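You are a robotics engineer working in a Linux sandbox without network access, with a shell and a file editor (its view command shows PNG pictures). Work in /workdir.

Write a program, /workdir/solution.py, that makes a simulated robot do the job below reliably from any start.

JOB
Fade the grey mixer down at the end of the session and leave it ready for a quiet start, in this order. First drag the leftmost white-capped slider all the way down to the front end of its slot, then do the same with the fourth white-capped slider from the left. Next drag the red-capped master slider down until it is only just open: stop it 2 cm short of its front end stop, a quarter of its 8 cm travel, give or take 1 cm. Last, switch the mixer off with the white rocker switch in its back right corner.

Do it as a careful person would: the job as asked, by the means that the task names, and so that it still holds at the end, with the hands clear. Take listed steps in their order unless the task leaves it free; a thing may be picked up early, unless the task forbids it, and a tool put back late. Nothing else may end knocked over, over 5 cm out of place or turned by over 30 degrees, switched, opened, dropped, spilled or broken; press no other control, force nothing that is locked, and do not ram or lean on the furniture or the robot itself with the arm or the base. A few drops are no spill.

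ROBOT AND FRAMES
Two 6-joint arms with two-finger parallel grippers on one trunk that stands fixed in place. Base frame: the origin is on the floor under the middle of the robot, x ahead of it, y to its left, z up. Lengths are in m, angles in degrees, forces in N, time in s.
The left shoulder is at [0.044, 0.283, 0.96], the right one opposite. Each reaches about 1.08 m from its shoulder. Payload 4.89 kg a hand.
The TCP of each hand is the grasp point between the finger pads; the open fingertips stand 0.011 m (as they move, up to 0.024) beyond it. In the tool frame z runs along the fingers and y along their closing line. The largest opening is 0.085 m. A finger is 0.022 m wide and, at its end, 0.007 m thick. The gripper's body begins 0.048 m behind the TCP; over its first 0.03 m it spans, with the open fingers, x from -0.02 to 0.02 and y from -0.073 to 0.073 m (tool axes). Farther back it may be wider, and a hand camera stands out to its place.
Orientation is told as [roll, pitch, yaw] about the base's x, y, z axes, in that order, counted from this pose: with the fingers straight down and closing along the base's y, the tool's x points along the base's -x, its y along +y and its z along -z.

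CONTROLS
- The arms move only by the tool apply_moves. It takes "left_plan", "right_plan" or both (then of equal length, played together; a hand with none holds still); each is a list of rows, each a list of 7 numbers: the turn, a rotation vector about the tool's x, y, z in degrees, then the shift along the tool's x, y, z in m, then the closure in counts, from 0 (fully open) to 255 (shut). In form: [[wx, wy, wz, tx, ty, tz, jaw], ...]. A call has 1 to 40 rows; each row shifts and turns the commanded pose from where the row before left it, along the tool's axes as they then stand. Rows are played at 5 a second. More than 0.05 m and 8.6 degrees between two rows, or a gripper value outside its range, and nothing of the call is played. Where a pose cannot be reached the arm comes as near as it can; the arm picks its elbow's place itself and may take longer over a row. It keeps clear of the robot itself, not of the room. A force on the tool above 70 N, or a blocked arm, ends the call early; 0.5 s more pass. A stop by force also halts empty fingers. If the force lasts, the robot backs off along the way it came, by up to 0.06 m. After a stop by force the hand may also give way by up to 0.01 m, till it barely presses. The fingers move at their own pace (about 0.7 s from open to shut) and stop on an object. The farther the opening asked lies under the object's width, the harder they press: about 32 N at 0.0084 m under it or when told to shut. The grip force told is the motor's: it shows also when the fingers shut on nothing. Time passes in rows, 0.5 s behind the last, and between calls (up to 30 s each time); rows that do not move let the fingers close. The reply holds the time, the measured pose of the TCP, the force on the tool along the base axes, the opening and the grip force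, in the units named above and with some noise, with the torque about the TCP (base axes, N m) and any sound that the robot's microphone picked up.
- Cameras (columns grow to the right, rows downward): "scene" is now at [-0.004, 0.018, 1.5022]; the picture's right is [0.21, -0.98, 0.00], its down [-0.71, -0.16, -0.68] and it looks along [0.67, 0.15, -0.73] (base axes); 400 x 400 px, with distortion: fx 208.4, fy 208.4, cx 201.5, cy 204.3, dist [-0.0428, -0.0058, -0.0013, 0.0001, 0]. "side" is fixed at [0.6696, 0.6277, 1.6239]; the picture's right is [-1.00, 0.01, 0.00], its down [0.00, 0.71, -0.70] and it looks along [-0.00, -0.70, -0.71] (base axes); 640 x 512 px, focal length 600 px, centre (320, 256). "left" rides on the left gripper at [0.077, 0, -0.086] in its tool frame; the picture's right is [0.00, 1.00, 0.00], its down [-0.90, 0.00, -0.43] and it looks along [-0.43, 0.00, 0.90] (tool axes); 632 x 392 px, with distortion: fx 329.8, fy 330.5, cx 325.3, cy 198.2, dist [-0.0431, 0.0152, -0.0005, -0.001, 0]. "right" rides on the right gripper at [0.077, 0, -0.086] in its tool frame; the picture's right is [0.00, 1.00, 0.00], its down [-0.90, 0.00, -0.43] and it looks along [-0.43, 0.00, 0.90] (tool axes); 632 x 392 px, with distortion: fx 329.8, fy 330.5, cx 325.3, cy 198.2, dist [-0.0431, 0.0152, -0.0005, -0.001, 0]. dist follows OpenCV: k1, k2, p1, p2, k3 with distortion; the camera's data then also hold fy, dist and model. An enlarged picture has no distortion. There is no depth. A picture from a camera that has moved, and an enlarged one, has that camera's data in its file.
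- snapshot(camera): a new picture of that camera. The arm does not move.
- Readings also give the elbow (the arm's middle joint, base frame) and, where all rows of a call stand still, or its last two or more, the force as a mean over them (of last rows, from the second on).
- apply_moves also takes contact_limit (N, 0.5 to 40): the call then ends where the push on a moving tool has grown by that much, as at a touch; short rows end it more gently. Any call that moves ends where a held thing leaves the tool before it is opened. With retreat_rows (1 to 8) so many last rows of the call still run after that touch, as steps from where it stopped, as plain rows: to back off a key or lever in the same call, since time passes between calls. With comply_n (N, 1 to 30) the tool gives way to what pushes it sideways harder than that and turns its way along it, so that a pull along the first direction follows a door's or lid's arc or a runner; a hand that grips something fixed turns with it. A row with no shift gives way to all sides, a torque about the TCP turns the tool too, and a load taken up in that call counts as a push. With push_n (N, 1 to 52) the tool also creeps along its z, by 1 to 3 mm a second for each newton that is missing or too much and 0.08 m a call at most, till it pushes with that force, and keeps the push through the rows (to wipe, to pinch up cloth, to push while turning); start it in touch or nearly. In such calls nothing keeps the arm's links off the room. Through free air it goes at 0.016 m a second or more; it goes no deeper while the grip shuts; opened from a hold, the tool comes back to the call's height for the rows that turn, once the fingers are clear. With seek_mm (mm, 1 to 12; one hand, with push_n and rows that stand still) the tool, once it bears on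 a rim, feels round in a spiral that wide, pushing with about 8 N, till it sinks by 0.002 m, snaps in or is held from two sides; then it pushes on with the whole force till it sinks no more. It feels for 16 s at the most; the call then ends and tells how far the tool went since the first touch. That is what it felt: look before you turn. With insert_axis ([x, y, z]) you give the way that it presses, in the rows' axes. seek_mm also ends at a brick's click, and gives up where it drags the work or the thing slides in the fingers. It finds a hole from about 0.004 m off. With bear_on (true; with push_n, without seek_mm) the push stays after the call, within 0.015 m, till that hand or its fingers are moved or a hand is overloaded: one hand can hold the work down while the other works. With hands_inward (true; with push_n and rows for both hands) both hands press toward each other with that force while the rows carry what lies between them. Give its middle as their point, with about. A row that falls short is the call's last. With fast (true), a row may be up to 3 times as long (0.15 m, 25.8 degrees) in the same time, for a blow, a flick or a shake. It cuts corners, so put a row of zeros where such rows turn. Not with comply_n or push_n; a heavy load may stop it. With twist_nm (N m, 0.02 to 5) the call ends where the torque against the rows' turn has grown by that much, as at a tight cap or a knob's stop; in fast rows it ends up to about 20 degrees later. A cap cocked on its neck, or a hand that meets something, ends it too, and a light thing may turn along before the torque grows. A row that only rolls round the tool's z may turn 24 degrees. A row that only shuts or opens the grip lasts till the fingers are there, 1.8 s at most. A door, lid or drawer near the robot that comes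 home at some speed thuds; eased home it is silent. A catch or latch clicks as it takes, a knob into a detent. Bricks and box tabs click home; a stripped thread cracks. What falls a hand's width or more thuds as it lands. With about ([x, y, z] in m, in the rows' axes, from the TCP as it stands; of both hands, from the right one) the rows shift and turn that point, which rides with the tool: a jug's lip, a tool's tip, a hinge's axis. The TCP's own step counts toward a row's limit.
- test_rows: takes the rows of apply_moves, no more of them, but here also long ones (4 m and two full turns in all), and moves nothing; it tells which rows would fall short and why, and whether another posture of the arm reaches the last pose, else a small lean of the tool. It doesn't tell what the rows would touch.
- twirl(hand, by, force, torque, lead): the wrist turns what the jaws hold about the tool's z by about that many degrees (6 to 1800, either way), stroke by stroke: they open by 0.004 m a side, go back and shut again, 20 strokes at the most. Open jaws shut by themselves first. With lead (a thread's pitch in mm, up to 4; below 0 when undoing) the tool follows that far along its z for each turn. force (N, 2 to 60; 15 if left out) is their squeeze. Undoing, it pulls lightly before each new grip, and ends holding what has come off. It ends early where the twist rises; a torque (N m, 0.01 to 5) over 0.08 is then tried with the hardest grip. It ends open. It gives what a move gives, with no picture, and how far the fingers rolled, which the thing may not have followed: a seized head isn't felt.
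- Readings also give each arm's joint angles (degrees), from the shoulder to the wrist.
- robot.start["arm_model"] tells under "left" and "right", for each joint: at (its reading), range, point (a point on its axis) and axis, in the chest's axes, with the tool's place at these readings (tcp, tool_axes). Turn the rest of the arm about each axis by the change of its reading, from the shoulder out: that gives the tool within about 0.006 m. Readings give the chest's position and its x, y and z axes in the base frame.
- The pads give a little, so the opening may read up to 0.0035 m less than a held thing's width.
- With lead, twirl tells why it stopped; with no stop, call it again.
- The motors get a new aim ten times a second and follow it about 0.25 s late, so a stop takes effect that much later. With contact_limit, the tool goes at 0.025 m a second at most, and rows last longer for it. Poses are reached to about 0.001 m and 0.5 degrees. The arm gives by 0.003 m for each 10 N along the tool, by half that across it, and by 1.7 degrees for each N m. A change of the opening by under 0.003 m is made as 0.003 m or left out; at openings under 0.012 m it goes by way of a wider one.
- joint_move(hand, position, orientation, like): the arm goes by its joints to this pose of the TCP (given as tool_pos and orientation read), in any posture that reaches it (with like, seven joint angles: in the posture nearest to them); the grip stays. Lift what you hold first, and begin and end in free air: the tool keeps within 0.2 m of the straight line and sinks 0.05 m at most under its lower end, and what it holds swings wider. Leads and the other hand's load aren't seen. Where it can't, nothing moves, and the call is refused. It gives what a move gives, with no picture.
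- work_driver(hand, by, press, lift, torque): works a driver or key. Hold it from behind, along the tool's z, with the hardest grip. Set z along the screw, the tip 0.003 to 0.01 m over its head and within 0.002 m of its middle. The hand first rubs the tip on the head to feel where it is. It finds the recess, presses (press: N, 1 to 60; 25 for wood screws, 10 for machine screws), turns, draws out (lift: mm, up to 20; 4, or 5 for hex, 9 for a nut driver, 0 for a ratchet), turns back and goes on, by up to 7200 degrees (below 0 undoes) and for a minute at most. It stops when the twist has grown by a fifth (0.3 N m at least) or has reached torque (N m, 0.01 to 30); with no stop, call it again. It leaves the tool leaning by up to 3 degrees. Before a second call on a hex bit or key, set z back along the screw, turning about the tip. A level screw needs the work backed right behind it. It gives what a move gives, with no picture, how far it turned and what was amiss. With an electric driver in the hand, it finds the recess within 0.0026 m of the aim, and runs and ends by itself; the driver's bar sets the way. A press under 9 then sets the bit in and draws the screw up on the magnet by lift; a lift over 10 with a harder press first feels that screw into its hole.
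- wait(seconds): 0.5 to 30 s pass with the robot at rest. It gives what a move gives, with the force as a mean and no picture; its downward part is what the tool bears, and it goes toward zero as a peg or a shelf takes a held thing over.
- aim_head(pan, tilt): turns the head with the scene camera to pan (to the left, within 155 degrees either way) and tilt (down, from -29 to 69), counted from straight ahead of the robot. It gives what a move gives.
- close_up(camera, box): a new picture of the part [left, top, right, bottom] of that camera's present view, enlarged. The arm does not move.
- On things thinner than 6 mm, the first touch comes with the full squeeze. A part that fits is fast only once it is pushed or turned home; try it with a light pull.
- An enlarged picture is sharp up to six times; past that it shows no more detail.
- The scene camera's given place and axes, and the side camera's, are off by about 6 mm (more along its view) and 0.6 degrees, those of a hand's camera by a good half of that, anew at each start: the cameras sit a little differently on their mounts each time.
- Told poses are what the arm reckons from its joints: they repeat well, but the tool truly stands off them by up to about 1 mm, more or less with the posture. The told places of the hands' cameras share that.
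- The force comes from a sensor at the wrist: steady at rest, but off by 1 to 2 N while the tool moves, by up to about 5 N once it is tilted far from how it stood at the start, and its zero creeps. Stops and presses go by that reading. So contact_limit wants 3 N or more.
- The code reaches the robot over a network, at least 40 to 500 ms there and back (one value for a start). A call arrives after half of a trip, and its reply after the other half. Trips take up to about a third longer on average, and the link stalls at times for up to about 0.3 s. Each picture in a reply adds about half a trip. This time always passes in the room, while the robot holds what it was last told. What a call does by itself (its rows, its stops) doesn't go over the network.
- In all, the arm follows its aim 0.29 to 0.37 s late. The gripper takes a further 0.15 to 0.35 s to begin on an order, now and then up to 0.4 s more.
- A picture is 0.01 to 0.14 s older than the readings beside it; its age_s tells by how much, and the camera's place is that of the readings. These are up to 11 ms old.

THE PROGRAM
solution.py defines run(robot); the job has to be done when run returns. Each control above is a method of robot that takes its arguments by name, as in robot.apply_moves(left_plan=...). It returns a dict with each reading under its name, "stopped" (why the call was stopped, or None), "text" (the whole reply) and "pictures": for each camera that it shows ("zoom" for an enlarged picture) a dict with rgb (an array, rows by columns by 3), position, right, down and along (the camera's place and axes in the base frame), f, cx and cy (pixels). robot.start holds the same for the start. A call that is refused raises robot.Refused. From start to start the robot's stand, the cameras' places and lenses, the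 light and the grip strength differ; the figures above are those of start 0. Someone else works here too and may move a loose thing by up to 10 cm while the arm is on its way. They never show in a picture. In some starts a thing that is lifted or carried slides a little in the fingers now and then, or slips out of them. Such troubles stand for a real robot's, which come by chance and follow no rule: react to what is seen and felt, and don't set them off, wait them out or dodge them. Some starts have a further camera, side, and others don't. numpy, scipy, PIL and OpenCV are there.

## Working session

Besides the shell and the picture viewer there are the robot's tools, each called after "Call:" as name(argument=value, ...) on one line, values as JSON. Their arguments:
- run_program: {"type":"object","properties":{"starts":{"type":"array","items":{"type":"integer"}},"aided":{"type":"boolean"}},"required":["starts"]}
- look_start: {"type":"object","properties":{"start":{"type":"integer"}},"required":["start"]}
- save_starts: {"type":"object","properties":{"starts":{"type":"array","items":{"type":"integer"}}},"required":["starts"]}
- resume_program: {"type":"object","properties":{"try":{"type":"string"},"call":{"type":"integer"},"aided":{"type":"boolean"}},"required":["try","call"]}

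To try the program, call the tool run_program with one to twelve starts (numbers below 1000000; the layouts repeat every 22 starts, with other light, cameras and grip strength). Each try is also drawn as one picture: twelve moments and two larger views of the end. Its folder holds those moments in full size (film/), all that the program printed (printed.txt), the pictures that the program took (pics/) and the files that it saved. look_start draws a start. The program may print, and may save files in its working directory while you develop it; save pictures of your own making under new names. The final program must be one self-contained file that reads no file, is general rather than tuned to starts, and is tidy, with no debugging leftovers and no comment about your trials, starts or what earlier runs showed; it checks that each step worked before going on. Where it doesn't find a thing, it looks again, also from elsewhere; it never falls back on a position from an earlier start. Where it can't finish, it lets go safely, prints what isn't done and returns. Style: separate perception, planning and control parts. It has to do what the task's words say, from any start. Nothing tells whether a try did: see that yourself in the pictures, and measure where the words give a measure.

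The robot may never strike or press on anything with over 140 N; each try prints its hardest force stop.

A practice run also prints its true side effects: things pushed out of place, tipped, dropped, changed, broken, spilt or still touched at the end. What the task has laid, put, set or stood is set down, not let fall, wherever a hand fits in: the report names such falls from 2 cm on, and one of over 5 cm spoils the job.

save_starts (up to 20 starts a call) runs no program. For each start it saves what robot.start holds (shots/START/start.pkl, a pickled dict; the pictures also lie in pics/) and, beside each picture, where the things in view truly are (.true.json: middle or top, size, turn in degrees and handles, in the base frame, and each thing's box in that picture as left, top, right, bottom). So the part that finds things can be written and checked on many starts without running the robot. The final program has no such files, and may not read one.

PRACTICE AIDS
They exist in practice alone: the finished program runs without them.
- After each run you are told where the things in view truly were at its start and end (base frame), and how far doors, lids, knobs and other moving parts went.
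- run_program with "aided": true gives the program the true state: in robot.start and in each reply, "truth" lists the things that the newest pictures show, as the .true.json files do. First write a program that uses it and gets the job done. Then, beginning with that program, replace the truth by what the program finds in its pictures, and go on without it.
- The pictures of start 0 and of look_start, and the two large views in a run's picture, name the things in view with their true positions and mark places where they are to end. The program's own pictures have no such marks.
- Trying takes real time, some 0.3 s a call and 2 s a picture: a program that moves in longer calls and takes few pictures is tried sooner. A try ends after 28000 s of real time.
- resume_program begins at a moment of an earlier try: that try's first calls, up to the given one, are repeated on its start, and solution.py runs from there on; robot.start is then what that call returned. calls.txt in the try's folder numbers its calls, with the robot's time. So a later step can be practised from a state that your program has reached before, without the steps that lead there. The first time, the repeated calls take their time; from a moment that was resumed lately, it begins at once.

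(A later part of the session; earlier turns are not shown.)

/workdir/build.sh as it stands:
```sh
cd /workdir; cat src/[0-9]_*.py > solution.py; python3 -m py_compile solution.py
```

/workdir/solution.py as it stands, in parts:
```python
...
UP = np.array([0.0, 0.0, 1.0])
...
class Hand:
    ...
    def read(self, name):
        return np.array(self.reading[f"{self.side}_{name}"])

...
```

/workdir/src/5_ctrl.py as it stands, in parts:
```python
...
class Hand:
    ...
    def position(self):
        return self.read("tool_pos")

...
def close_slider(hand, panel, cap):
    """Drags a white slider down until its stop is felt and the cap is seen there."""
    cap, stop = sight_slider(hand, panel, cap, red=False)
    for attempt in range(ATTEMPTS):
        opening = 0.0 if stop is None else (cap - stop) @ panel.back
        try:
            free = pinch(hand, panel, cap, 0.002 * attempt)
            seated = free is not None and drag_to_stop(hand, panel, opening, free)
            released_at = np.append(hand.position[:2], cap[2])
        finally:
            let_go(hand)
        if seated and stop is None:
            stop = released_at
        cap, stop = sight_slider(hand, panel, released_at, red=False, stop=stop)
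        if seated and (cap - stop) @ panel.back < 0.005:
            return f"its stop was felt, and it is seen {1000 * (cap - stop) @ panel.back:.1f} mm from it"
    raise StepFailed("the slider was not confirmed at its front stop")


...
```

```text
truly, at the end (base frame, m): mixer channel one fader middle [0.675, 0.17, 0.879], slid to -0.0 (shut 0.0, open 0.08); mixer channel four fader middle [0.675, 0.005, 0.879], slid to -0.0 (shut 0.0, open 0.08); mixer master fader middle [0.694, -0.22, 0.879], slid to 0.0195 (shut 0.0, open 0.08); mixer power switch middle [0.955, -0.23, 0.874], turned to -7.0 degrees (shut -7.0, open 7.0); drum machine step sixteen key middle [0.66, 0.311, 0.852], slid to -0.0 (shut 0.0, open 0.003); drum machine step fifteen key middle [0.66, 0.335, 0.852], slid to -0.0 (shut 0.0, open 0.003); drum machine step fourteen key middle [0.659, 0.358, 0.852], slid to -0.0 (shut 0.0, open 0.003); drum machine step thirteen key middle [0.658, 0.381, 0.852], slid to -0.0 (shut 0.0, open 0.003); drum machine step twelve key middle [0.657, 0.405, 0.852], slid to -0.0 (shut 0.0, open 0.003); mixer channel two fader middle [0.675, 0.115, 0.879], slid to 0.0 (shut 0.0, open 0.08); mixer channel six fader middle [0.675, -0.105, 0.879], slid to 0.0 (shut 0.0, open 0.08); drum machine step eleven key middle [0.656, 0.428, 0.852], slid to -0.0 (shut 0.0, open 0.003); drum machine step ten key middle [0.655, 0.452, 0.852], slid to -0.0 (shut 0.0, open 0.003); mixer channel three fader middle [0.675, 0.06, 0.879], slid to 0.0 (shut 0.0, open 0.08); drum machine step nine key middle [0.655, 0.475, 0.852], slid to -0.0 (shut 0.0, open 0.003); mixer channel five fader middle [0.675, -0.05, 0.879], slid to 0.0 (shut 0.0, open 0.08)
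truly, parts that move: mixer channel one fader slides from 0 (shut) to 80 (open) mm: 60 at the start, -0 to 60 on the way, -0 at the end; mixer channel four fader slides from 0 (shut) to 80 (open) mm: 65 at the start, -0 to 65 on the way, -0 at the end; mixer master fader slides from 0 (shut) to 80 (open) mm: 75 at the start, 19.5 to 75 on the way, 19.5 at the end; mixer power switch turns from -7 (shut) to 7 (open) degrees: 7 at the start, -7 to 7 on the way, -7 at the end; mixer channel two fader slides from 0 (shut) to 80 (open) mm: 0 at the start, 0 to 0 on the way, 0 at the end; mixer channel three fader slides from 0 (shut) to 80 (open) mm: 0 at the start, 0 to 0 on the way, 0 at the end; mixer channel five fader slides from 0 (shut) to 80 (open) mm: 0 at the start, 0 to 0 on the way, 0 at the end; drum machine step sixteen key slides from 0 (shut) to 3 (open) mm: -0 at the start, -0 to -0 on the way, -0 at the end
Done: close slider 1; its stop was felt, and it is seen 0.7 mm from it.
Done: close slider 4; its stop was felt, and it is seen 0.5 mm from it.
Done: set the master; it is seen 20.0 mm from its front stop.
Done: switch the mixer off; its lamp has gone out.

start 11960: the program ran to its end; ended at 145 s after 81 calls; force stops 0; side effects: none; picture: runs/011_start11960/film.png
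truly, at the start (base frame, m): mixer channel one fader middle [0.735, 0.22, 0.879], slid to 0.06 (shut 0.0, open 0.08); mixer channel four fader middle [0.74, 0.055, 0.879], slid to 0.065 (shut 0.0, open 0.08); mixer master fader middle [0.75, -0.17, 0.879], slid to 0.075 (shut 0.0, open 0.08); mixer power switch middle [0.955, -0.18, 0.874], turned to 7.0 degrees (shut -7.0, open 7.0); mixer channel two fader middle [0.675, 0.165, 0.879], slid to 0.0 (shut 0.0, open 0.08); mixer channel three fader middle [0.675, 0.11, 0.879], slid to 0.0 (shut 0.0, open 0.08); mixer channel five fader middle [0.675, 0.0, 0.879], slid to 0.0 (shut 0.0, open 0.08); drum machine step sixteen key middle [0.66, 0.361, 0.852], slid to -0.0 (shut 0.0, open 0.003); drum machine step fifteen key middle [0.66, 0.385, 0.852], slid to -0.0 (shut 0.0, open 0.003); mixer channel two mute key middle [0.802, 0.165, 0.873], slid to -0.0 (shut 0.0, open 0.003); mixer channel six fader middle [0.675, -0.055, 0.879], slid to 0.0 (shut 0.0, open 0.08); mixer channel one mute key middle [0.802, 0.22, 0.873], slid to -0.0 (shut 0.0, open 0.003); drum machine step fourteen key middle [0.659, 0.408, 0.852], slid to -0.0 (shut 0.0, open 0.003); mixer channel three mute key middle [0.802, 0.11, 0.873], slid to -0.0 (shut 0.0, open 0.003); drum machine step thirteen key middle [0.658, 0.431, 0.852], slid to -0.0 (shut 0.0, open 0.003); mixer channel four mute key middle [0.802, 0.055, 0.873], slid to -0.0 (shut 0.0, open 0.003)
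truly, at the end (base frame, m): mixer channel one fader middle [0.675, 0.22, 0.879], slid to -0.0 (shut 0.0, open 0.08); mixer channel four fader middle [0.675, 0.055, 0.879], slid to -0.0 (shut 0.0, open 0.08); mixer master fader middle [0.696, -0.17, 0.879], slid to 0.0207 (shut 0.0, open 0.08); mixer power switch middle [0.955, -0.18, 0.874], turned to -7.0 degrees (shut -7.0, open 7.0); mixer channel two fader middle [0.675, 0.165, 0.879], slid to 0.0 (shut 0.0, open 0.08); drum machine step sixteen key middle [0.66, 0.361, 0.852], slid to -0.0 (shut 0.0, open 0.003); drum machine step fifteen key middle [0.66, 0.385, 0.852], slid to -0.0 (shut 0.0, open 0.003); drum machine step fourteen key middle [0.659, 0.408, 0.852], slid to -0.0 (shut 0.0, open 0.003); mixer channel three fader middle [0.675, 0.11, 0.879], slid to 0.0 (shut 0.0, open 0.08); drum machine step thirteen key middle [0.658, 0.431, 0.852], slid to -0.0 (shut 0.0, open 0.003); drum machine step twelve key middle [0.657, 0.455, 0.852], slid to -0.0 (shut 0.0, open 0.003); drum machine step eleven key middle [0.656, 0.478, 0.852], slid to -0.0 (shut 0.0, open 0.003); mixer channel six fader middle [0.675, -0.055, 0.879], slid to 0.0 (shut 0.0, open 0.08); modular synthesizer step one knob middle [0.861, -0.423, 1.002], turned to 30.0 degrees (shut 0.0, open 270.0); drum machine step ten key middle [0.655, 0.502, 0.852], slid to -0.0 (shut 0.0, open 0.003); mixer channel one mute key middle [0.802, 0.22, 0.873], slid to -0.0 (shut 0.0, open 0.003)
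truly, parts that move: mixer channel one fader slides from 0 (shut) to 80 (open) mm: 60 at the start, -0 to 60.1 on the way, -0 at the end; mixer channel four fader slides from 0 (shut) to 80 (open) mm: 65 at the start, -0 to 65.3 on the way, -0 at the end; mixer master fader slides from 0 (shut) to 80 (open) mm: 75 at the start, 20.7 to 75.2 on the way, 20.7 at the end; mixer power switch turns from -7 (shut) to 7 (open) degrees: 7 at the start, -7 to 7 on the way, -7 at the end; mixer channel two fader slides from 0 (shut) to 80 (open) mm: 0 at the start, 0 to 0 on the way, 0 at the end; mixer channel three fader slides from 0 (shut) to 80 (open) mm: 0 at the start, 0 to 0 on the way, 0 at the end; mixer channel five fader slides from 0 (shut) to 80 (open) mm: 0 at the start, 0 to 0 on the way, 0 at the end; drum machine step sixteen key slides from 0 (shut) to 3 (open) mm: -0 at the start, -0 to -0 on the way, -0 at the end
Done: close slider 1; its stop was felt, and it is seen 0.8 mm from it.
Done: close slider 4; its stop was felt, and it is seen 0.4 mm from it.
Done: set the master; it is seen 21.5 mm from its front stop.
Done: switch the mixer off; its lamp has gone out.

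start 123461: the program ran to its end; ended at 168 s after 81 calls; force stops 0; side effects: none; picture: runs/011_start123461/film.png
truly, at the start (base frame, m): mixer channel one fader middle [0.735, 0.22, 0.879], slid to 0.06 (shut 0.0, open 0.08); mixer channel four fader middle [0.74, 0.055, 0.879], slid to 0.065 (shut 0.0, open 0.08); mixer master fader middle [0.75, -0.17, 0.879], slid to 0.075 (shut 0.0, open 0.08); mixer power switch middle [0.955, -0.18, 0.874], turned to 7.0 degrees (shut -7.0, open 7.0); mixer channel two fader middle [0.675, 0.165, 0.879], slid to 0.0 (shut 0.0, open 0.08); mixer channel three fader middle [0.675, 0.11, 0.879], slid to 0.0 (shut 0.0, open 0.08); mixer channel five fader middle [0.675, 0.0, 0.879], slid to 0.0 (shut 0.0, open 0.08); mixer channel six fader middle [0.675, -0.055, 0.879], slid to 0.0 (shut 0.0, open 0.08); drum machine step sixteen key middle [0.66, 0.361, 0.852], slid to -0.0 (shut 0.0, open 0.003); mixer channel two mute key middle [0.802, 0.165, 0.873], slid to -0.0 (shut 0.0, open 0.003); mixer channel three mute key middle [0.802, 0.11, 0.873], slid to -0.0 (shut 0.0, open 0.003); mixer channel one mute key middle [0.802, 0.22, 0.873], slid to -0.0 (shut 0.0, open 0.003); drum machine step fifteen key middle [0.66, 0.385, 0.852], slid to -0.0 (shut 0.0, open 0.003); mixer channel four mute key middle [0.802, 0.055, 0.873], slid to -0.0 (shut 0.0, open 0.003); drum machine step fourteen key middle [0.659, 0.408, 0.852], slid to -0.0 (shut 0.0, open 0.003); mixer channel two bass knob middle [0.845, 0.165, 0.879], turned to 135.0 degrees (shut 0.0, open 270.0)
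truly, at the end (base frame, m): mixer channel one fader middle [0.675, 0.22, 0.879], slid to 0.0 (shut 0.0, open 0.08); mixer channel four fader middle [0.675, 0.055, 0.879], slid to 0.0 (shut 0.0, open 0.08); mixer master fader middle [0.694, -0.17, 0.879], slid to 0.0188 (shut 0.0, open 0.08); mixer power switch middle [0.955, -0.18, 0.874], turned to -7.0 degrees (shut -7.0, open 7.0); mixer channel two fader middle [0.675, 0.165, 0.879], slid to 0.0 (shut 0.0, open 0.08); drum machine step sixteen key middle [0.66, 0.361, 0.852], slid to -0.0 (shut 0.0, open 0.003); drum machine step fifteen key middle [0.66, 0.385, 0.852], slid to -0.0 (shut 0.0, open 0.003); mixer channel three fader middle [0.675, 0.11, 0.879], slid to 0.0 (shut 0.0, open 0.08); drum machine step fourteen key middle [0.659, 0.408, 0.852], slid to -0.0 (shut 0.0, open 0.003); drum machine step thirteen key middle [0.658, 0.431, 0.852], slid to -0.0 (shut 0.0, open 0.003); drum machine step twelve key middle [0.657, 0.455, 0.852], slid to -0.0 (shut 0.0, open 0.003); mixer channel six fader middle [0.675, -0.055, 0.879], slid to 0.0 (shut 0.0, open 0.08); drum machine step eleven key middle [0.656, 0.478, 0.852], slid to -0.0 (shut 0.0, open 0.003); modular synthesizer step one knob middle [0.861, -0.423, 1.002], turned to 30.0 degrees (shut 0.0, open 270.0); drum machine step ten key middle [0.655, 0.502, 0.852], slid to -0.0 (shut 0.0, open 0.003); mixer channel one mute key middle [0.802, 0.22, 0.873], slid to -0.0 (shut 0.0, open 0.003)
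truly, parts that move: mixer channel one fader slides from 0 (shut) to 80 (open) mm: 60 at the start, -0 to 60 on the way, 0 at the end; mixer channel four fader slides from 0 (shut) to 80 (open) mm: 65 at the start, -0 to 65 on the way, 0 at the end; mixer master fader slides from 0 (shut) to 80 (open) mm: 75 at the start, 18.8 to 75 on the way, 18.8 at the end; mixer power switch turns from -7 (shut) to 7 (open) degrees: 7 at the start, -7 to 7 on the way, -7 at the end; mixer channel two fader slides from 0 (shut) to 80 (open) mm: 0 at the start, 0 to 0 on the way, 0 at the end; mixer channel three fader slides from 0 (shut) to 80 (open) mm: 0 at the start, 0 to 0 on the way, 0 at the end; mixer channel five fader slides from 0 (shut) to 80 (open) mm: 0 at the start, 0 to 0 on the way, 0 at the end; mixer channel six fader slides from 0 (shut) to 80 (open) mm: 0 at the start, 0 to 0 on the way, 0 at the end
Done: close slider 1; its stop was felt, and it is seen 1.0 mm from it.
Done: close slider 4; its stop was felt, and it is seen 1.0 mm from it.
Done: set the master; it is seen 19.5 mm from its front stop.
Done: switch the mixer off; its lamp has gone out.

start 987662: the program ran to its end; ended at 138 s after 80 calls; force stops 0; side effects: none; picture: runs/011_start987662/film.png
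truly, at the start (base frame, m): mixer channel one fader middle [0.735, 0.22, 0.879], slid to 0.06 (shut 0.0, open 0.08); mixer channel four fader middle [0.74, 0.055, 0.879], slid to 0.065 (shut 0.0, open 0.08); mixer master fader middle [0.75, -0.17, 0.879], slid to 0.075 (shut 0.0, open 0.08); mixer power switch middle [0.955, -0.18, 0.874], turned to 7.0 degrees (shut -7.0, open 7.0); modular synthesizer step one knob middle [0.861, -0.423, 1.002], turned to 30.0 degrees (shut 0.0, open 270.0); modular synthesizer step two knob middle [0.861, -0.458, 1.002], turned to 80.0 degrees (shut 0.0, open 270.0); modular synthesizer step three knob middle [0.861, -0.493, 1.002], turned to 130.0 degrees (shut 0.0, open 270.0); mixer channel six fader middle [0.675, -0.055, 0.879], slid to 0.0 (shut 0.0, open 0.08); modular synthesizer step four knob middle [0.861, -0.528, 1.002], turned to 180.0 degrees (shut 0.0, open 270.0); patch lead plug middle [0.648, -0.455, 0.806], turned -124.0 degrees; patch lead plug middle [0.7, -0.455, 0.806], turned -121.0 degrees; mixer channel two fader middle [0.675, 0.165, 0.879], slid to 0.0 (shut 0.0, open 0.08); mixer channel three fader middle [0.675, 0.11, 0.879], slid to 0.0 (shut 0.0, open 0.08); patch lead plug middle [0.752, -0.456, 0.806], turned -101.0 degrees; mixer channel five fader middle [0.675, 0.0, 0.879], slid to 0.0 (shut 0.0, open 0.08); modular synthesizer tune knob middle [0.861, -0.605, 1.022], turned to 135.0 degrees (shut 0.0, open 270.0)
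truly, at the end (base frame, m): mixer channel one fader middle [0.675, 0.22, 0.879], slid to -0.0 (shut 0.0, open 0.08); mixer channel four fader middle [0.675, 0.055, 0.879], slid to -0.0 (shut 0.0, open 0.08); mixer master fader middle [0.694, -0.17, 0.879], slid to 0.0191 (shut 0.0, open 0.08); mixer power switch middle [0.955, -0.18, 0.874], turned to -7.0 degrees (shut -7.0, open 7.0); mixer channel two fader middle [0.675, 0.165, 0.879], slid to 0.0 (shut 0.0, open 0.08); mixer channel three fader middle [0.675, 0.11, 0.879], slid to 0.0 (shut 0.0, open 0.08); mixer channel six fader middle [0.675, -0.055, 0.879], slid to 0.0 (shut 0.0, open 0.08); modular synthesizer step one knob middle [0.861, -0.423, 1.002], turned to 30.0 degrees (shut 0.0, open 270.0); mixer channel one mute key middle [0.802, 0.22, 0.873], slid to -0.0 (shut 0.0, open 0.003); modular synthesizer step two knob middle [0.861, -0.458, 1.002], turned to 80.0 degrees (shut 0.0, open 270.0); drum machine start key middle [0.71, 0.489, 0.852], slid to -0.0 (shut 0.0, open 0.003); mixer channel two mute key middle [0.802, 0.165, 0.873], slid to -0.0 (shut 0.0, open 0.003); patch lead plug middle [0.648, -0.455, 0.806], turned -124.0 degrees; mixer channel five fader middle [0.675, 0.0, 0.879], slid to 0.0 (shut 0.0, open 0.08); modular synthesizer step three knob middle [0.861, -0.493, 1.002], turned to 130.0 degrees (shut 0.0, open 270.0); mixer channel one bass knob middle [0.845, 0.22, 0.879], turned to 135.0 degrees (shut 0.0, open 270.0)
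truly, parts that move: mixer channel one fader slides from 0 (shut) to 80 (open) mm: 60 at the start, -0 to 60 on the way, -0 at the end; mixer channel four fader slides from 0 (shut) to 80 (open) mm: 65 at the start, -0 to 65.1 on the way, -0 at the end; mixer master fader slides from 0 (shut) to 80 (open) mm: 75 at the start, 19.1 to 75.3 on the way, 19.1 at the end; mixer power switch turns from -7 (shut) to 7 (open) degrees: 7 at the start, -7 to 7 on the way, -7 at the end; modular synthesizer step one knob turns from 0 (shut) to 270 (open) degrees: 30 at the start, 30 to 30 on the way, 30 at the end; modular synthesizer step two knob turns from 0 (shut) to 270 (open) degrees: 80 at the start, 80 to 80 on the way, 80 at the end; modular synthesizer step three knob turns from 0 (shut) to 270 (open) degrees: 130 at the start, 130 to 130 on the way, 130 at the end; mixer channel six fader slides from 0 (shut) to 80 (open) mm: 0 at the start, 0 to 0 on the way, 0 at the end
Done: close slider 1; its stop was felt, and it is seen 0.4 mm from it.
Done: close slider 4; its stop was felt, and it is seen 1.3 mm from it.
Done: set the master; it is seen 20.0 mm from its front stop.
Done: switch the mixer off; its lamp has gone out.
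```

```bash
cd /workdir && for r in runs/011_*; do echo -n "$(grep -c snapshot $r/calls.txt) "; done; echo; cp solution.py dev/solution_final.py; md5sum solution.py
cat >> solution.py <<'EOF'


def _withhold(name, when):
    real, count = globals()[name], [0]
    def wrapped(*a, **k):
        count[0] += 1
        result = real(*a, **k)
        print(name, count[0], "really found" if result is not None else "REALLY NONE", "(withheld)" if when(count[0]) else "")
        return None if when(count[0]) else result
    globals()[name] = wrapped

_withhold("find_panel_outline", lambda n: n <= 3)
_withhold("pick_channel_caps", lambda n: n <= 2)
_withhold("pick_master_cap", lambda n: n <= 2)
_withhold("pick_rocker", lambda n: n <= 2)
_withhold("find_cap", lambda n: n in (1, 2, 9, 10))
_pinch, _n = pinch, [0]
def pinch(hand, panel, cap, deeper):
    _n[0] += 1
    off = {1: 0.012 * UP, 3: 0.018 * panel.left, 5: 0.012 * UP}.get(_n[0], np.zeros(3))
    got = _pinch(hand, panel, cap + off, deeper)
    print("pinch", _n[0], off.round(3), "missed" if got is None else "held", hand.read("width"))
    return got
_lamp, _m = lamp_is_lit, [0]
def lamp_is_lit(*a):
    lit = _lamp(*a)
    if lit is False:
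        _m[0] += 1
    print("lamp", lit)
    return True if lit is False and _m[0] <= 2 else lit
EOF
```

```text
22 22 22 22 22 22 22 22 22 22 22 22 
fc00fb3229a856fb456236330993067d  solution.py
```

Call:
resume_program(try="011_start4203", call=1)

```text
start 4203: the program ran to its end; ended at 150 s after 96 calls; force stops 0; side effects: none; picture: runs/012_start4203/film.png
truly, at the start (base frame, m): mixer channel one fader middle [0.735, 0.17, 0.879], slid to 0.06 (shut 0.0, open 0.08); mixer channel four fader middle [0.74, 0.005, 0.879], slid to 0.065 (shut 0.0, open 0.08); mixer master fader middle [0.75, -0.22, 0.879], slid to 0.075 (shut 0.0, open 0.08); mixer power switch middle [0.955, -0.23, 0.874], turned to 7.0 degrees (shut -7.0, open 7.0); mixer channel two fader middle [0.675, 0.115, 0.879], slid to 0.0 (shut 0.0, open 0.08); mixer channel three fader middle [0.675, 0.06, 0.879], slid to 0.0 (shut 0.0, open 0.08); mixer channel six fader middle [0.675, -0.105, 0.879], slid to 0.0 (shut 0.0, open 0.08); mixer channel five fader middle [0.675, -0.05, 0.879], slid to 0.0 (shut 0.0, open 0.08); drum machine step sixteen key middle [0.66, 0.311, 0.852], slid to -0.0 (shut 0.0, open 0.003); drum machine step fifteen key middle [0.66, 0.335, 0.852], slid to -0.0 (shut 0.0, open 0.003)
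truly, at the end (base frame, m): mixer channel one fader middle [0.675, 0.17, 0.879], slid to -0.0 (shut 0.0, open 0.08); mixer channel four fader middle [0.74, 0.005, 0.879], slid to 0.0653 (shut 0.0, open 0.08); mixer master fader middle [0.75, -0.22, 0.879], slid to 0.075 (shut 0.0, open 0.08); mixer power switch middle [0.955, -0.23, 0.874], turned to 7.0 degrees (shut -7.0, open 7.0); drum machine step sixteen key middle [0.66, 0.311, 0.852], slid to -0.0 (shut 0.0, open 0.003); drum machine step fifteen key middle [0.66, 0.335, 0.852], slid to -0.0 (shut 0.0, open 0.003); drum machine step fourteen key middle [0.659, 0.358, 0.852], slid to -0.0 (shut 0.0, open 0.003); drum machine step thirteen key middle [0.658, 0.381, 0.852], slid to -0.0 (shut 0.0, open 0.003); drum machine step twelve key middle [0.657, 0.405, 0.852], slid to -0.0 (shut 0.0, open 0.003); mixer channel two fader middle [0.675, 0.115, 0.879], slid to 0.0 (shut 0.0, open 0.08); mixer channel six fader middle [0.675, -0.105, 0.879], slid to 0.0 (shut 0.0, open 0.08); drum machine step eleven key middle [0.656, 0.428, 0.852], slid to -0.0 (shut 0.0, open 0.003); drum machine step ten key middle [0.655, 0.452, 0.852], slid to -0.0 (shut 0.0, open 0.003); mixer channel three fader middle [0.675, 0.06, 0.879], slid to 0.0 (shut 0.0, open 0.08); drum machine step nine key middle [0.655, 0.475, 0.852], slid to -0.0 (shut 0.0, open 0.003); mixer channel five fader middle [0.675, -0.05, 0.879], slid to 0.0 (shut 0.0, open 0.08)
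truly, parts that move: mixer channel one fader slides from 0 (shut) to 80 (open) mm: 60 at the start, -0 to 60.4 on the way, -0 at the end; mixer channel four fader slides from 0 (shut) to 80 (open) mm: 65 at the start, 65 to 65.3 on the way, 65.3 at the end; mixer master fader slides from 0 (shut) to 80 (open) mm: 75 at the start, 75 to 75 on the way, 75 at the end; mixer power switch turns from -7 (shut) to 7 (open) degrees: 7 at the start, 7 to 7 on the way, 7 at the end; mixer channel two fader slides from 0 (shut) to 80 (open) mm: 0 at the start, 0 to 0 on the way, 0 at the end; mixer channel three fader slides from 0 (shut) to 80 (open) mm: 0 at the start, 0 to 0 on the way, 0 at the end; mixer channel six fader slides from 0 (shut) to 80 (open) mm: 0 at the start, 0 to 0 on the way, 0 at the end; mixer channel five fader slides from 0 (shut) to 80 (open) mm: 0 at the start, 0 to 0 on the way, 0 at the end
find_panel_outline 1 really found (withheld)
find_panel_outline 2 really found (withheld)
find_panel_outline 3 really found (withheld)
find_panel_outline 4 really found 
pick_channel_caps 1 really found (withheld)
pick_channel_caps 2 really found (withheld)
pick_channel_caps 3 really found 
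find_cap 1 really found (withheld)
find_cap 2 really found (withheld)
find_cap 3 really found 
pinch 1 [0.    0.    0.012] missed 0.0099
find_cap 4 really found 
pinch 2 [0. 0. 0.] held 0.0128
find_cap 5 really found 
Done: close slider 1; its stop was felt, and it is seen -0.1 mm from it.
find_cap 6 really found 
pinch 3 [-0.     0.018  0.   ] missed 0.0352
find_cap 7 REALLY NONE 
find_cap 8 REALLY NONE 
find_cap 9 REALLY NONE (withheld)
Stopped: the slider's cap could not be seen. Not done: close slider 4, set the master, switch the mixer off.
```

```bash
cd /workdir && tail -n +$(( $(wc -l < dev/solution_final.py) + 1 )) solution.py > dev/inject.txt && python - <<'EOF'
p='src/5_ctrl.py'; s=open(p).read()
old="            released_at = np.append(hand.position[:2], cap[2])\n"
new="            released_at = cap + (hand.position - cap) @ panel.back * panel.back\n"
assert s.count(old)==1; open(p,'w').write(s.replace(old,new))
EOF
sh build.sh && diff solution.py dev/solution_final.py; cp solution.py dev/solution_final.py; sed -i 's/n in (1, 2, 9, 10)/n in (1, 2, 9, 10)/' dev/inject.txt; cat dev/inject.txt >> solution.py; python -c "import solution"
```

```text
646c646
<             released_at = cap + (hand.position - cap) @ panel.back * panel.back
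---
>             released_at = np.append(hand.position[:2], cap[2])
```

Call:
resume_program(try="011_start4203", call=1)

```text
start 4203: the program ran to its end; ended at 314 s after 191 calls; force stops 0; side effects: none; picture: runs/013_start4203/film.png
truly, at the start (base frame, m): mixer channel one fader middle [0.735, 0.17, 0.879], slid to 0.06 (shut 0.0, open 0.08); mixer channel four fader middle [0.74, 0.005, 0.879], slid to 0.065 (shut 0.0, open 0.08); mixer master fader middle [0.75, -0.22, 0.879], slid to 0.075 (shut 0.0, open 0.08); mixer power switch middle [0.955, -0.23, 0.874], turned to 7.0 degrees (shut -7.0, open 7.0); mixer channel two fader middle [0.675, 0.115, 0.879], slid to 0.0 (shut 0.0, open 0.08); mixer channel three fader middle [0.675, 0.06, 0.879], slid to 0.0 (shut 0.0, open 0.08); mixer channel six fader middle [0.675, -0.105, 0.879], slid to 0.0 (shut 0.0, open 0.08); mixer channel five fader middle [0.675, -0.05, 0.879], slid to 0.0 (shut 0.0, open 0.08); drum machine step sixteen key middle [0.66, 0.311, 0.852], slid to -0.0 (shut 0.0, open 0.003); drum machine step fifteen key middle [0.66, 0.335, 0.852], slid to -0.0 (shut 0.0, open 0.003)
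truly, at the end (base frame, m): mixer channel one fader middle [0.675, 0.17, 0.879], slid to -0.0 (shut 0.0, open 0.08); mixer channel four fader middle [0.675, 0.005, 0.879], slid to -0.0 (shut 0.0, open 0.08); mixer master fader middle [0.694, -0.22, 0.879], slid to 0.0188 (shut 0.0, open 0.08); mixer power switch middle [0.955, -0.23, 0.874], turned to -7.0 degrees (shut -7.0, open 7.0); drum machine step sixteen key middle [0.66, 0.311, 0.852], slid to -0.0 (shut 0.0, open 0.003); drum machine step fifteen key middle [0.66, 0.335, 0.852], slid to -0.0 (shut 0.0, open 0.003); drum machine step fourteen key middle [0.659, 0.358, 0.852], slid to -0.0 (shut 0.0, open 0.003); drum machine step thirteen key middle [0.658, 0.381, 0.852], slid to -0.0 (shut 0.0, open 0.003); drum machine step twelve key middle [0.657, 0.405, 0.852], slid to -0.0 (shut 0.0, open 0.003); mixer channel two fader middle [0.675, 0.115, 0.879], slid to 0.0 (shut 0.0, open 0.08); mixer channel six fader middle [0.675, -0.105, 0.879], slid to 0.0 (shut 0.0, open 0.08); drum machine step eleven key middle [0.656, 0.428, 0.852], slid to -0.0 (shut 0.0, open 0.003); drum machine step ten key middle [0.655, 0.452, 0.852], slid to -0.0 (shut 0.0, open 0.003); mixer channel three fader middle [0.675, 0.06, 0.879], slid to 0.0 (shut 0.0, open 0.08); drum machine step nine key middle [0.655, 0.475, 0.852], slid to -0.0 (shut 0.0, open 0.003); mixer channel five fader middle [0.675, -0.05, 0.879], slid to 0.0 (shut 0.0, open 0.08)
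truly, parts that move: mixer channel one fader slides from 0 (shut) to 80 (open) mm: 60 at the start, -0 to 60.1 on the way, -0 at the end; mixer channel four fader slides from 0 (shut) to 80 (open) mm: 65 at the start, -0 to 65.3 on the way, -0 at the end; mixer master fader slides from 0 (shut) to 80 (open) mm: 75 at the start, 18.8 to 75 on the way, 18.8 at the end; mixer power switch turns from -7 (shut) to 7 (open) degrees: 7 at the start, -7 to 7 on the way, -7 at the end; mixer channel two fader slides from 0 (shut) to 80 (open) mm: 0 at the start, 0 to 0 on the way, 0 at the end; mixer channel three fader slides from 0 (shut) to 80 (open) mm: 0 at the start, 0 to 0 on the way, 0 at the end; mixer channel six fader slides from 0 (shut) to 80 (open) mm: 0 at the start, 0 to 0 on the way, 0 at the end; mixer channel five fader slides from 0 (shut) to 80 (open) mm: 0 at the start, 0 to 0 on the way, 0 at the end
find_panel_outline 1 really found (withheld)
find_panel_outline 2 really found (withheld)
find_panel_outline 3 really found (withheld)
find_panel_outline 4 really found 
pick_channel_caps 1 really found (withheld)
pick_channel_caps 2 really found (withheld)
pick_channel_caps 3 really found 
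find_cap 1 really found (withheld)
find_cap 2 really found (withheld)
find_cap 3 really found 
pinch 1 [0.    0.    0.012] missed 0.0096
find_cap 4 really found 
pinch 2 [0. 0. 0.] held 0.0128
find_cap 5 really found 
Done: close slider 1; its stop was felt, and it is seen 0.7 mm from it.
find_cap 6 really found 
pinch 3 [ 0.     0.018 -0.   ] missed 0.0352
find_cap 7 really found 
pinch 4 [0. 0. 0.] held 0.0128
find_cap 8 really found 
Done: close slider 4; its stop was felt, and it is seen 0.3 mm from it.
pick_master_cap 1 really found (withheld)
pick_master_cap 2 really found (withheld)
pick_master_cap 3 really found 
find_cap 9 really found (withheld)
find_cap 10 really found (withheld)
find_cap 11 really found 
pinch 5 [0.    0.    0.012] missed 0.0102
find_cap 12 really found 
pinch 6 [0. 0. 0.] held 0.0128
find_cap 13 really found 
Done: set the master; it is seen 19.5 mm from its front stop.
pick_rocker 1 really found (withheld)
pick_rocker 2 really found (withheld)
pick_rocker 3 really found 
lamp True
lamp False
lamp False
lamp False
Done: switch the mixer off; its lamp has gone out.
```

Call:
resume_program(try="011_start3152", call=1)

```text
start 3152: the program ran to its end; ended at 324 s after 190 calls; force stops 0; side effects: none; picture: runs/014_start3152/film.png
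truly, at the start (base frame, m): mixer channel one fader middle [0.735, 0.27, 0.879], slid to 0.06 (shut 0.0, open 0.08); mixer channel four fader middle [0.74, 0.105, 0.879], slid to 0.065 (shut 0.0, open 0.08); mixer master fader middle [0.75, -0.12, 0.879], slid to 0.075 (shut 0.0, open 0.08); mixer power switch middle [0.955, -0.13, 0.874], turned to 7.0 degrees (shut -7.0, open 7.0); mixer channel two fader middle [0.675, 0.215, 0.879], slid to 0.0 (shut 0.0, open 0.08); mixer channel three fader middle [0.675, 0.16, 0.879], slid to 0.0 (shut 0.0, open 0.08); drum machine step sixteen key middle [0.66, 0.411, 0.852], slid to -0.0 (shut 0.0, open 0.003); drum machine step fifteen key middle [0.66, 0.435, 0.852], slid to -0.0 (shut 0.0, open 0.003); drum machine step fourteen key middle [0.659, 0.458, 0.852], slid to -0.0 (shut 0.0, open 0.003); mixer channel six fader middle [0.675, -0.005, 0.879], slid to 0.0 (shut 0.0, open 0.08); drum machine step thirteen key middle [0.658, 0.481, 0.852], slid to -0.0 (shut 0.0, open 0.003); modular synthesizer step one knob middle [0.861, -0.373, 1.002], turned to 30.0 degrees (shut 0.0, open 270.0); mixer channel five fader middle [0.675, 0.05, 0.879], slid to 0.0 (shut 0.0, open 0.08); drum machine step twelve key middle [0.657, 0.505, 0.852], slid to -0.0 (shut 0.0, open 0.003); modular synthesizer step two knob middle [0.861, -0.408, 1.002], turned to 80.0 degrees (shut 0.0, open 270.0); mixer channel one mute key middle [0.802, 0.27, 0.873], slid to -0.0 (shut 0.0, open 0.003)
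truly, at the end (base frame, m): mixer channel one fader middle [0.675, 0.27, 0.879], slid to 0.0 (shut 0.0, open 0.08); mixer channel four fader middle [0.675, 0.105, 0.879], slid to -0.0 (shut 0.0, open 0.08); mixer master fader middle [0.694, -0.12, 0.879], slid to 0.0195 (shut 0.0, open 0.08); mixer power switch middle [0.955, -0.13, 0.874], turned to -7.0 degrees (shut -7.0, open 7.0); mixer channel two fader middle [0.675, 0.215, 0.879], slid to 0.0 (shut 0.0, open 0.08); mixer channel three fader middle [0.675, 0.16, 0.879], slid to 0.0 (shut 0.0, open 0.08); drum machine step sixteen key middle [0.66, 0.411, 0.852], slid to -0.0 (shut 0.0, open 0.003); drum machine step fifteen key middle [0.66, 0.435, 0.852], slid to -0.0 (shut 0.0, open 0.003); modular synthesizer step one knob middle [0.861, -0.373, 1.002], turned to 30.0 degrees (shut 0.0, open 270.0); drum machine step fourteen key middle [0.659, 0.458, 0.852], slid to -0.0 (shut 0.0, open 0.003); modular synthesizer step two knob middle [0.861, -0.408, 1.002], turned to 80.0 degrees (shut 0.0, open 270.0); drum machine step thirteen key middle [0.658, 0.481, 0.852], slid to -0.0 (shut 0.0, open 0.003); mixer channel five fader middle [0.675, 0.05, 0.879], slid to 0.0 (shut 0.0, open 0.08); patch lead plug middle [0.648, -0.405, 0.806], turned -124.0 degrees; mixer channel one mute key middle [0.802, 0.27, 0.873], slid to -0.0 (shut 0.0, open 0.003); modular synthesizer step three knob middle [0.861, -0.443, 1.002], turned to 130.0 degrees (shut 0.0, open 270.0)
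truly, parts that move: mixer channel one fader slides from 0 (shut) to 80 (open) mm: 60 at the start, -0 to 60.1 on the way, 0 at the end; mixer channel four fader slides from 0 (shut) to 80 (open) mm: 65 at the start, 0 to 65.2 on the way, -0 at the end; mixer master fader slides from 0 (shut) to 80 (open) mm: 75 at the start, 19.5 to 75.1 on the way, 19.5 at the end; mixer power switch turns from -7 (shut) to 7 (open) degrees: 7 at the start, -7 to 7 on the way, -7 at the end; mixer channel two fader slides from 0 (shut) to 80 (open) mm: 0 at the start, 0 to 0 on the way, 0 at the end; mixer channel three fader slides from 0 (shut) to 80 (open) mm: 0 at the start, 0 to 0 on the way, 0 at the end; drum machine step sixteen key slides from 0 (shut) to 3 (open) mm: -0 at the start, -0 to -0 on the way, -0 at the end; drum machine step fifteen key slides from 0 (shut) to 3 (open) mm: -0 at the start, -0 to -0 on the way, -0 at the end
find_panel_outline 1 really found (withheld)
find_panel_outline 2 really found (withheld)
find_panel_outline 3 really found (withheld)
find_panel_outline 4 really found 
pick_channel_caps 1 really found (withheld)
pick_channel_caps 2 really found (withheld)
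pick_channel_caps 3 really found 
find_cap 1 really found (withheld)
find_cap 2 really found (withheld)
find_cap 3 really found 
pinch 1 [0.    0.    0.012] missed 0.0105
find_cap 4 really found 
pinch 2 [0. 0. 0.] held 0.0133
find_cap 5 really found 
Done: close slider 1; its stop was felt, and it is seen 0.7 mm from it.
find_cap 6 really found 
pinch 3 [ 0.     0.018 -0.   ] missed 0.0351
find_cap 7 really found 
pinch 4 [0. 0. 0.] held 0.0129
find_cap 8 really found 
Done: close slider 4; its stop was felt, and it is seen 0.2 mm from it.
pick_master_cap 1 really found (withheld)
pick_master_cap 2 really found (withheld)
pick_master_cap 3 really found 
find_cap 9 really found (withheld)
find_cap 10 really found (withheld)
find_cap 11 really found 
pinch 5 [0.    0.    0.012] missed 0.0097
find_cap 12 really found 
pinch 6 [0. 0. 0.] held 0.0133
find_cap 13 really found 
Done: set the master; it is seen 20.0 mm from its front stop.
pick_rocker 1 really found (withheld)
pick_rocker 2 really found (withheld)
pick_rocker 3 really found 
lamp True
lamp False
lamp False
lamp False
Done: switch the mixer off; its lamp has gone out.
```

```bash
cd /workdir && sh build.sh && cmp solution.py dev/solution_final.py && md5sum solution.py && grep -nE "_withhold|open\(|truth|imwrite|pickle|start[0-9]" solution.py; python -m pyflakes solution.py 2>&1 | head -3; tail -5 solution.py; wc -l solution.py
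```

```text
4e85b1ba276142d13339a43f5230cc7a  solution.py
python3.13: No module named pyflakes
    for hand in hands:
        try:
            hand.park()
        except (StepFailed, robot.Refused) as trouble:
            print(f"Not done: parking the {hand.side} hand; {trouble}.")
728 solution.py
```

Call:
run_program(starts=[20011,31522,42033,53544,64055,75566,86077,97588,208099,419600,623411,887622])

```text
start 20011: the program ran to its end; ended at 167 s after 79 calls; force stops 0; side effects: none; picture: runs/015_start20011/film.png
truly, at the start (base frame, m): mixer channel one fader middle [0.735, 0.17, 0.879], slid to 0.06 (shut 0.0, open 0.08); mixer channel four fader middle [0.74, 0.005, 0.879], slid to 0.065 (shut 0.0, open 0.08); mixer master fader middle [0.75, -0.22, 0.879], slid to 0.075 (shut 0.0, open 0.08); mixer power switch middle [0.955, -0.23, 0.874], turned to 7.0 degrees (shut -7.0, open 7.0); mixer channel two fader middle [0.675, 0.115, 0.879], slid to 0.0 (shut 0.0, open 0.08); drum machine step sixteen key middle [0.66, 0.311, 0.852], slid to -0.0 (shut 0.0, open 0.003); drum machine step fifteen key middle [0.66, 0.335, 0.852], slid to -0.0 (shut 0.0, open 0.003); mixer channel three fader middle [0.675, 0.06, 0.879], slid to 0.0 (shut 0.0, open 0.08); drum machine step fourteen key middle [0.659, 0.358, 0.852], slid to -0.0 (shut 0.0, open 0.003); drum machine step thirteen key middle [0.658, 0.381, 0.852], slid to -0.0 (shut 0.0, open 0.003); mixer channel six fader middle [0.675, -0.105, 0.879], slid to 0.0 (shut 0.0, open 0.08); drum machine step twelve key middle [0.657, 0.405, 0.852], slid to -0.0 (shut 0.0, open 0.003); drum machine step eleven key middle [0.656, 0.428, 0.852], slid to -0.0 (shut 0.0, open 0.003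); mixer channel five fader middle [0.675, -0.05, 0.879], slid to 0.0 (shut 0.0, open 0.08); mixer channel one mute key middle [0.802, 0.17, 0.873], slid to -0.0 (shut 0.0, open 0.003); drum machine step ten key middle [0.655, 0.452, 0.852], slid to -0.0 (shut 0.0, open 0.003)
truly, at the end (base frame, m): mixer channel one fader middle [0.675, 0.17, 0.879], slid to -0.0 (shut 0.0, open 0.08); mixer channel four fader middle [0.675, 0.005, 0.879], slid to 0.0 (shut 0.0, open 0.08); mixer master fader middle [0.695, -0.22, 0.879], slid to 0.0206 (shut 0.0, open 0.08); mixer power switch middle [0.955, -0.23, 0.874], turned to -7.0 degrees (shut -7.0, open 7.0); drum machine step sixteen key middle [0.66, 0.311, 0.852], slid to -0.0 (shut 0.0, open 0.003); drum machine step fifteen key middle [0.66, 0.335, 0.852], slid to -0.0 (shut 0.0, open 0.003); drum machine step fourteen key middle [0.659, 0.358, 0.852], slid to -0.0 (shut 0.0, open 0.003); drum machine step thirteen key middle [0.658, 0.381, 0.852], slid to -0.0 (shut 0.0, open 0.003); drum machine step twelve key middle [0.657, 0.405, 0.852], slid to -0.0 (shut 0.0, open 0.003); mixer channel two fader middle [0.675, 0.115, 0.879], slid to 0.0 (shut 0.0, open 0.08); mixer channel six fader middle [0.675, -0.105, 0.879], slid to 0.0 (shut 0.0, open 0.08); drum machine step eleven key middle [0.656, 0.428, 0.852], slid to -0.0 (shut 0.0, open 0.003); drum machine step ten key middle [0.655, 0.452, 0.852], slid to -0.0 (shut 0.0, open 0.003); mixer channel three fader middle [0.675, 0.06, 0.879], slid to 0.0 (shut 0.0, open 0.08); drum machine step nine key middle [0.655, 0.475, 0.852], slid to -0.0 (shut 0.0, open 0.003); mixer channel five fader middle [0.675, -0.05, 0.879], slid to 0.0 (shut 0.0, open 0.08)
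truly, parts that move: mixer channel one fader slides from 0 (shut) to 80 (open) mm: 60 at the start, -0 to 60 on the way, -0 at the end; mixer channel four fader slides from 0 (shut) to 80 (open) mm: 65 at the start, -0 to 65 on the way, 0 at the end; mixer master fader slides from 0 (shut) to 80 (open) mm: 75 at the start, 20.6 to 75 on the way, 20.6 at the end; mixer power switch turns from -7 (shut) to 7 (open) degrees: 7 at the start, -7 to 7 on the way, -7 at the end; mixer channel two fader slides from 0 (shut) to 80 (open) mm: 0 at the start, 0 to 0 on the way, 0 at the end; drum machine step sixteen key slides from 0 (shut) to 3 (open) mm: -0 at the start, -0 to -0 on the way, -0 at the end; drum machine step fifteen key slides from 0 (shut) to 3 (open) mm: -0 at the start, -0 to -0 on the way, -0 at the end; mixer channel three fader slides from 0 (shut) to 80 (open) mm: 0 at the start, 0 to 0 on the way, 0 at the end
Done: close slider 1; its stop was felt, and it is seen 1.1 mm from it.
Done: close slider 4; its stop was felt, and it is seen 0.2 mm from it.
Done: set the master; it is seen 21.0 mm from its front stop.
Done: switch the mixer off; its lamp has gone out.

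start 31522: the program ran to its end; ended at 137 s after 79 calls; force stops 0; side effects: none; picture: runs/015_start31522/film.png
truly, at the start (base frame, m): mixer channel one fader middle [0.735, 0.22, 0.879], slid to 0.06 (shut 0.0, open 0.08); mixer channel four fader middle [0.74, 0.055, 0.879], slid to 0.065 (shut 0.0, open 0.08); mixer master fader middle [0.75, -0.17, 0.879], slid to 0.075 (shut 0.0, open 0.08); mixer power switch middle [0.955, -0.18, 0.874], turned to 7.0 degrees (shut -7.0, open 7.0); mixer channel two fader middle [0.675, 0.165, 0.879], slid to 0.0 (shut 0.0, open 0.08); drum machine step sixteen key middle [0.66, 0.361, 0.852], slid to -0.0 (shut 0.0, open 0.003); mixer channel three fader middle [0.675, 0.11, 0.879], slid to 0.0 (shut 0.0, open 0.08); drum machine step fifteen key middle [0.66, 0.385, 0.852], slid to -0.0 (shut 0.0, open 0.003); drum machine step fourteen key middle [0.659, 0.408, 0.852], slid to -0.0 (shut 0.0, open 0.003); drum machine step thirteen key middle [0.658, 0.431, 0.852], slid to -0.0 (shut 0.0, open 0.003); modular synthesizer step one knob middle [0.861, -0.423, 1.002], turned to 30.0 degrees (shut 0.0, open 270.0); drum machine step twelve key middle [0.657, 0.455, 0.852], slid to -0.0 (shut 0.0, open 0.003); mixer channel one mute key middle [0.802, 0.22, 0.873], slid to -0.0 (shut 0.0, open 0.003); modular synthesizer step two knob middle [0.861, -0.458, 1.002], turned to 80.0 degrees (shut 0.0, open 270.0); patch lead plug middle [0.648, -0.455, 0.806], turned -124.0 degrees; mixer channel two mute key middle [0.802, 0.165, 0.873], slid to -0.0 (shut 0.0, open 0.003)
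truly, at the end (base frame, m): mixer channel one fader middle [0.675, 0.22, 0.879], slid to -0.0 (shut 0.0, open 0.08); mixer channel four fader middle [0.675, 0.055, 0.879], slid to -0.0 (shut 0.0, open 0.08); mixer master fader middle [0.695, -0.17, 0.879], slid to 0.0204 (shut 0.0, open 0.08); mixer power switch middle [0.955, -0.18, 0.874], turned to -7.0 degrees (shut -7.0, open 7.0); mixer channel two fader middle [0.675, 0.165, 0.879], slid to 0.0 (shut 0.0, open 0.08); mixer channel three fader middle [0.675, 0.11, 0.879], slid to 0.0 (shut 0.0, open 0.08); mixer channel six fader middle [0.675, -0.055, 0.879], slid to 0.0 (shut 0.0, open 0.08); modular synthesizer step one knob middle [0.861, -0.423, 1.002], turned to 30.0 degrees (shut 0.0, open 270.0); mixer channel one mute key middle [0.802, 0.22, 0.873], slid to -0.0 (shut 0.0, open 0.003); modular synthesizer step two knob middle [0.861, -0.458, 1.002], turned to 80.0 degrees (shut 0.0, open 270.0); mixer channel two mute key middle [0.802, 0.165, 0.873], slid to -0.0 (shut 0.0, open 0.003); patch lead plug middle [0.648, -0.455, 0.806], turned -124.0 degrees; mixer channel five fader middle [0.675, 0.0, 0.879], slid to 0.0 (shut 0.0, open 0.08); modular synthesizer step three knob middle [0.861, -0.493, 1.002], turned to 130.0 degrees (shut 0.0, open 270.0); mixer channel one bass knob middle [0.845, 0.22, 0.879], turned to 135.0 degrees (shut 0.0, open 270.0)
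truly, parts that move: mixer channel one fader slides from 0 (shut) to 80 (open) mm: 60 at the start, -0 to 60 on the way, -0 at the end; mixer channel four fader slides from 0 (shut) to 80 (open) mm: 65 at the start, -0 to 65.2 on the way, -0 at the end; mixer master fader slides from 0 (shut) to 80 (open) mm: 75 at the start, 20.4 to 75 on the way, 20.4 at the end; mixer power switch turns from -7 (shut) to 7 (open) degrees: 7 at the start, -7 to 7 on the way, -7 at the end; mixer channel two fader slides from 0 (shut) to 80 (open) mm: 0 at the start, 0 to 0 on the way, 0 at the end; drum machine step sixteen key slides from 0 (shut) to 3 (open) mm: -0 at the start, -0 to -0 on the way, -0 at the end; mixer channel three fader slides from 0 (shut) to 80 (open) mm: 0 at the start, 0 to 0 on the way, 0 at the end; drum machine step fifteen key slides from 0 (shut) to 3 (open) mm: -0 at the start, -0 to -0 on the way, -0 at the end
Done: close slider 1; its stop was felt, and it is seen 0.9 mm from it.
Done: close slider 4; its stop was felt, and it is seen 1.3 mm from it.
Done: set the master; it is seen 20.5 mm from its front stop.
Done: switch the mixer off; its lamp has gone out.

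start 42033: the program ran to its end; ended at 140 s after 80 calls; force stops 0; side effects: none; picture: runs/015_start42033/film.png
truly, at the start (base frame, m): mixer channel one fader middle [0.735, 0.17, 0.879], slid to 0.06 (shut 0.0, open 0.08); mixer channel four fader middle [0.74, 0.005, 0.879], slid to 0.065 (shut 0.0, open 0.08); mixer master fader middle [0.75, -0.22, 0.879], slid to 0.075 (shut 0.0, open 0.08); mixer power switch middle [0.955, -0.23, 0.874], turned to 7.0 degrees (shut -7.0, open 7.0); mixer channel two fader middle [0.675, 0.115, 0.879], slid to 0.0 (shut 0.0, open 0.08); mixer channel three fader middle [0.675, 0.06, 0.879], slid to 0.0 (shut 0.0, open 0.08); mixer channel six fader middle [0.675, -0.105, 0.879], slid to 0.0 (shut 0.0, open 0.08); mixer channel five fader middle [0.675, -0.05, 0.879], slid to 0.0 (shut 0.0, open 0.08); drum machine step sixteen key middle [0.66, 0.311, 0.852], slid to -0.0 (shut 0.0, open 0.003); modular synthesizer step one knob middle [0.861, -0.473, 1.002], turned to 30.0 degrees (shut 0.0, open 270.0); drum machine step fifteen key middle [0.659, 0.335, 0.852], slid to -0.0 (shut 0.0, open 0.003); mixer channel two mute key middle [0.802, 0.115, 0.873], slid to -0.0 (shut 0.0, open 0.003); mixer channel one mute key middle [0.802, 0.17, 0.873], slid to -0.0 (shut 0.0, open 0.003); drum machine step fourteen key middle [0.659, 0.358, 0.852], slid to -0.0 (shut 0.0, open 0.003); mixer channel three mute key middle [0.802, 0.06, 0.873], slid to -0.0 (shut 0.0, open 0.003); patch lead plug middle [0.648, -0.505, 0.806], turned -124.0 degrees
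truly, at the end (base frame, m): mixer channel one fader middle [0.675, 0.17, 0.879], slid to -0.0 (shut 0.0, open 0.08); mixer channel four fader middle [0.675, 0.005, 0.879], slid to -0.0 (shut 0.0, open 0.08); mixer master fader middle [0.695, -0.22, 0.879], slid to 0.0204 (shut 0.0, open 0.08); mixer power switch middle [0.955, -0.23, 0.874], turned to -7.0 degrees (shut -7.0, open 7.0); mixer channel two fader middle [0.675, 0.115, 0.879], slid to 0.0 (shut 0.0, open 0.08); mixer channel six fader middle [0.675, -0.105, 0.879], slid to 0.0 (shut 0.0, open 0.08); mixer channel three fader middle [0.675, 0.06, 0.879], slid to 0.0 (shut 0.0, open 0.08); mixer channel five fader middle [0.675, -0.05, 0.879], slid to 0.0 (shut 0.0, open 0.08); modular synthesizer step one knob middle [0.861, -0.473, 1.002], turned to 30.0 degrees (shut 0.0, open 270.0); mixer channel one mute key middle [0.802, 0.17, 0.873], slid to -0.0 (shut 0.0, open 0.003); modular synthesizer step two knob middle [0.861, -0.508, 1.002], turned to 80.0 degrees (shut 0.0, open 270.0); mixer channel two mute key middle [0.802, 0.115, 0.873], slid to -0.0 (shut 0.0, open 0.003)
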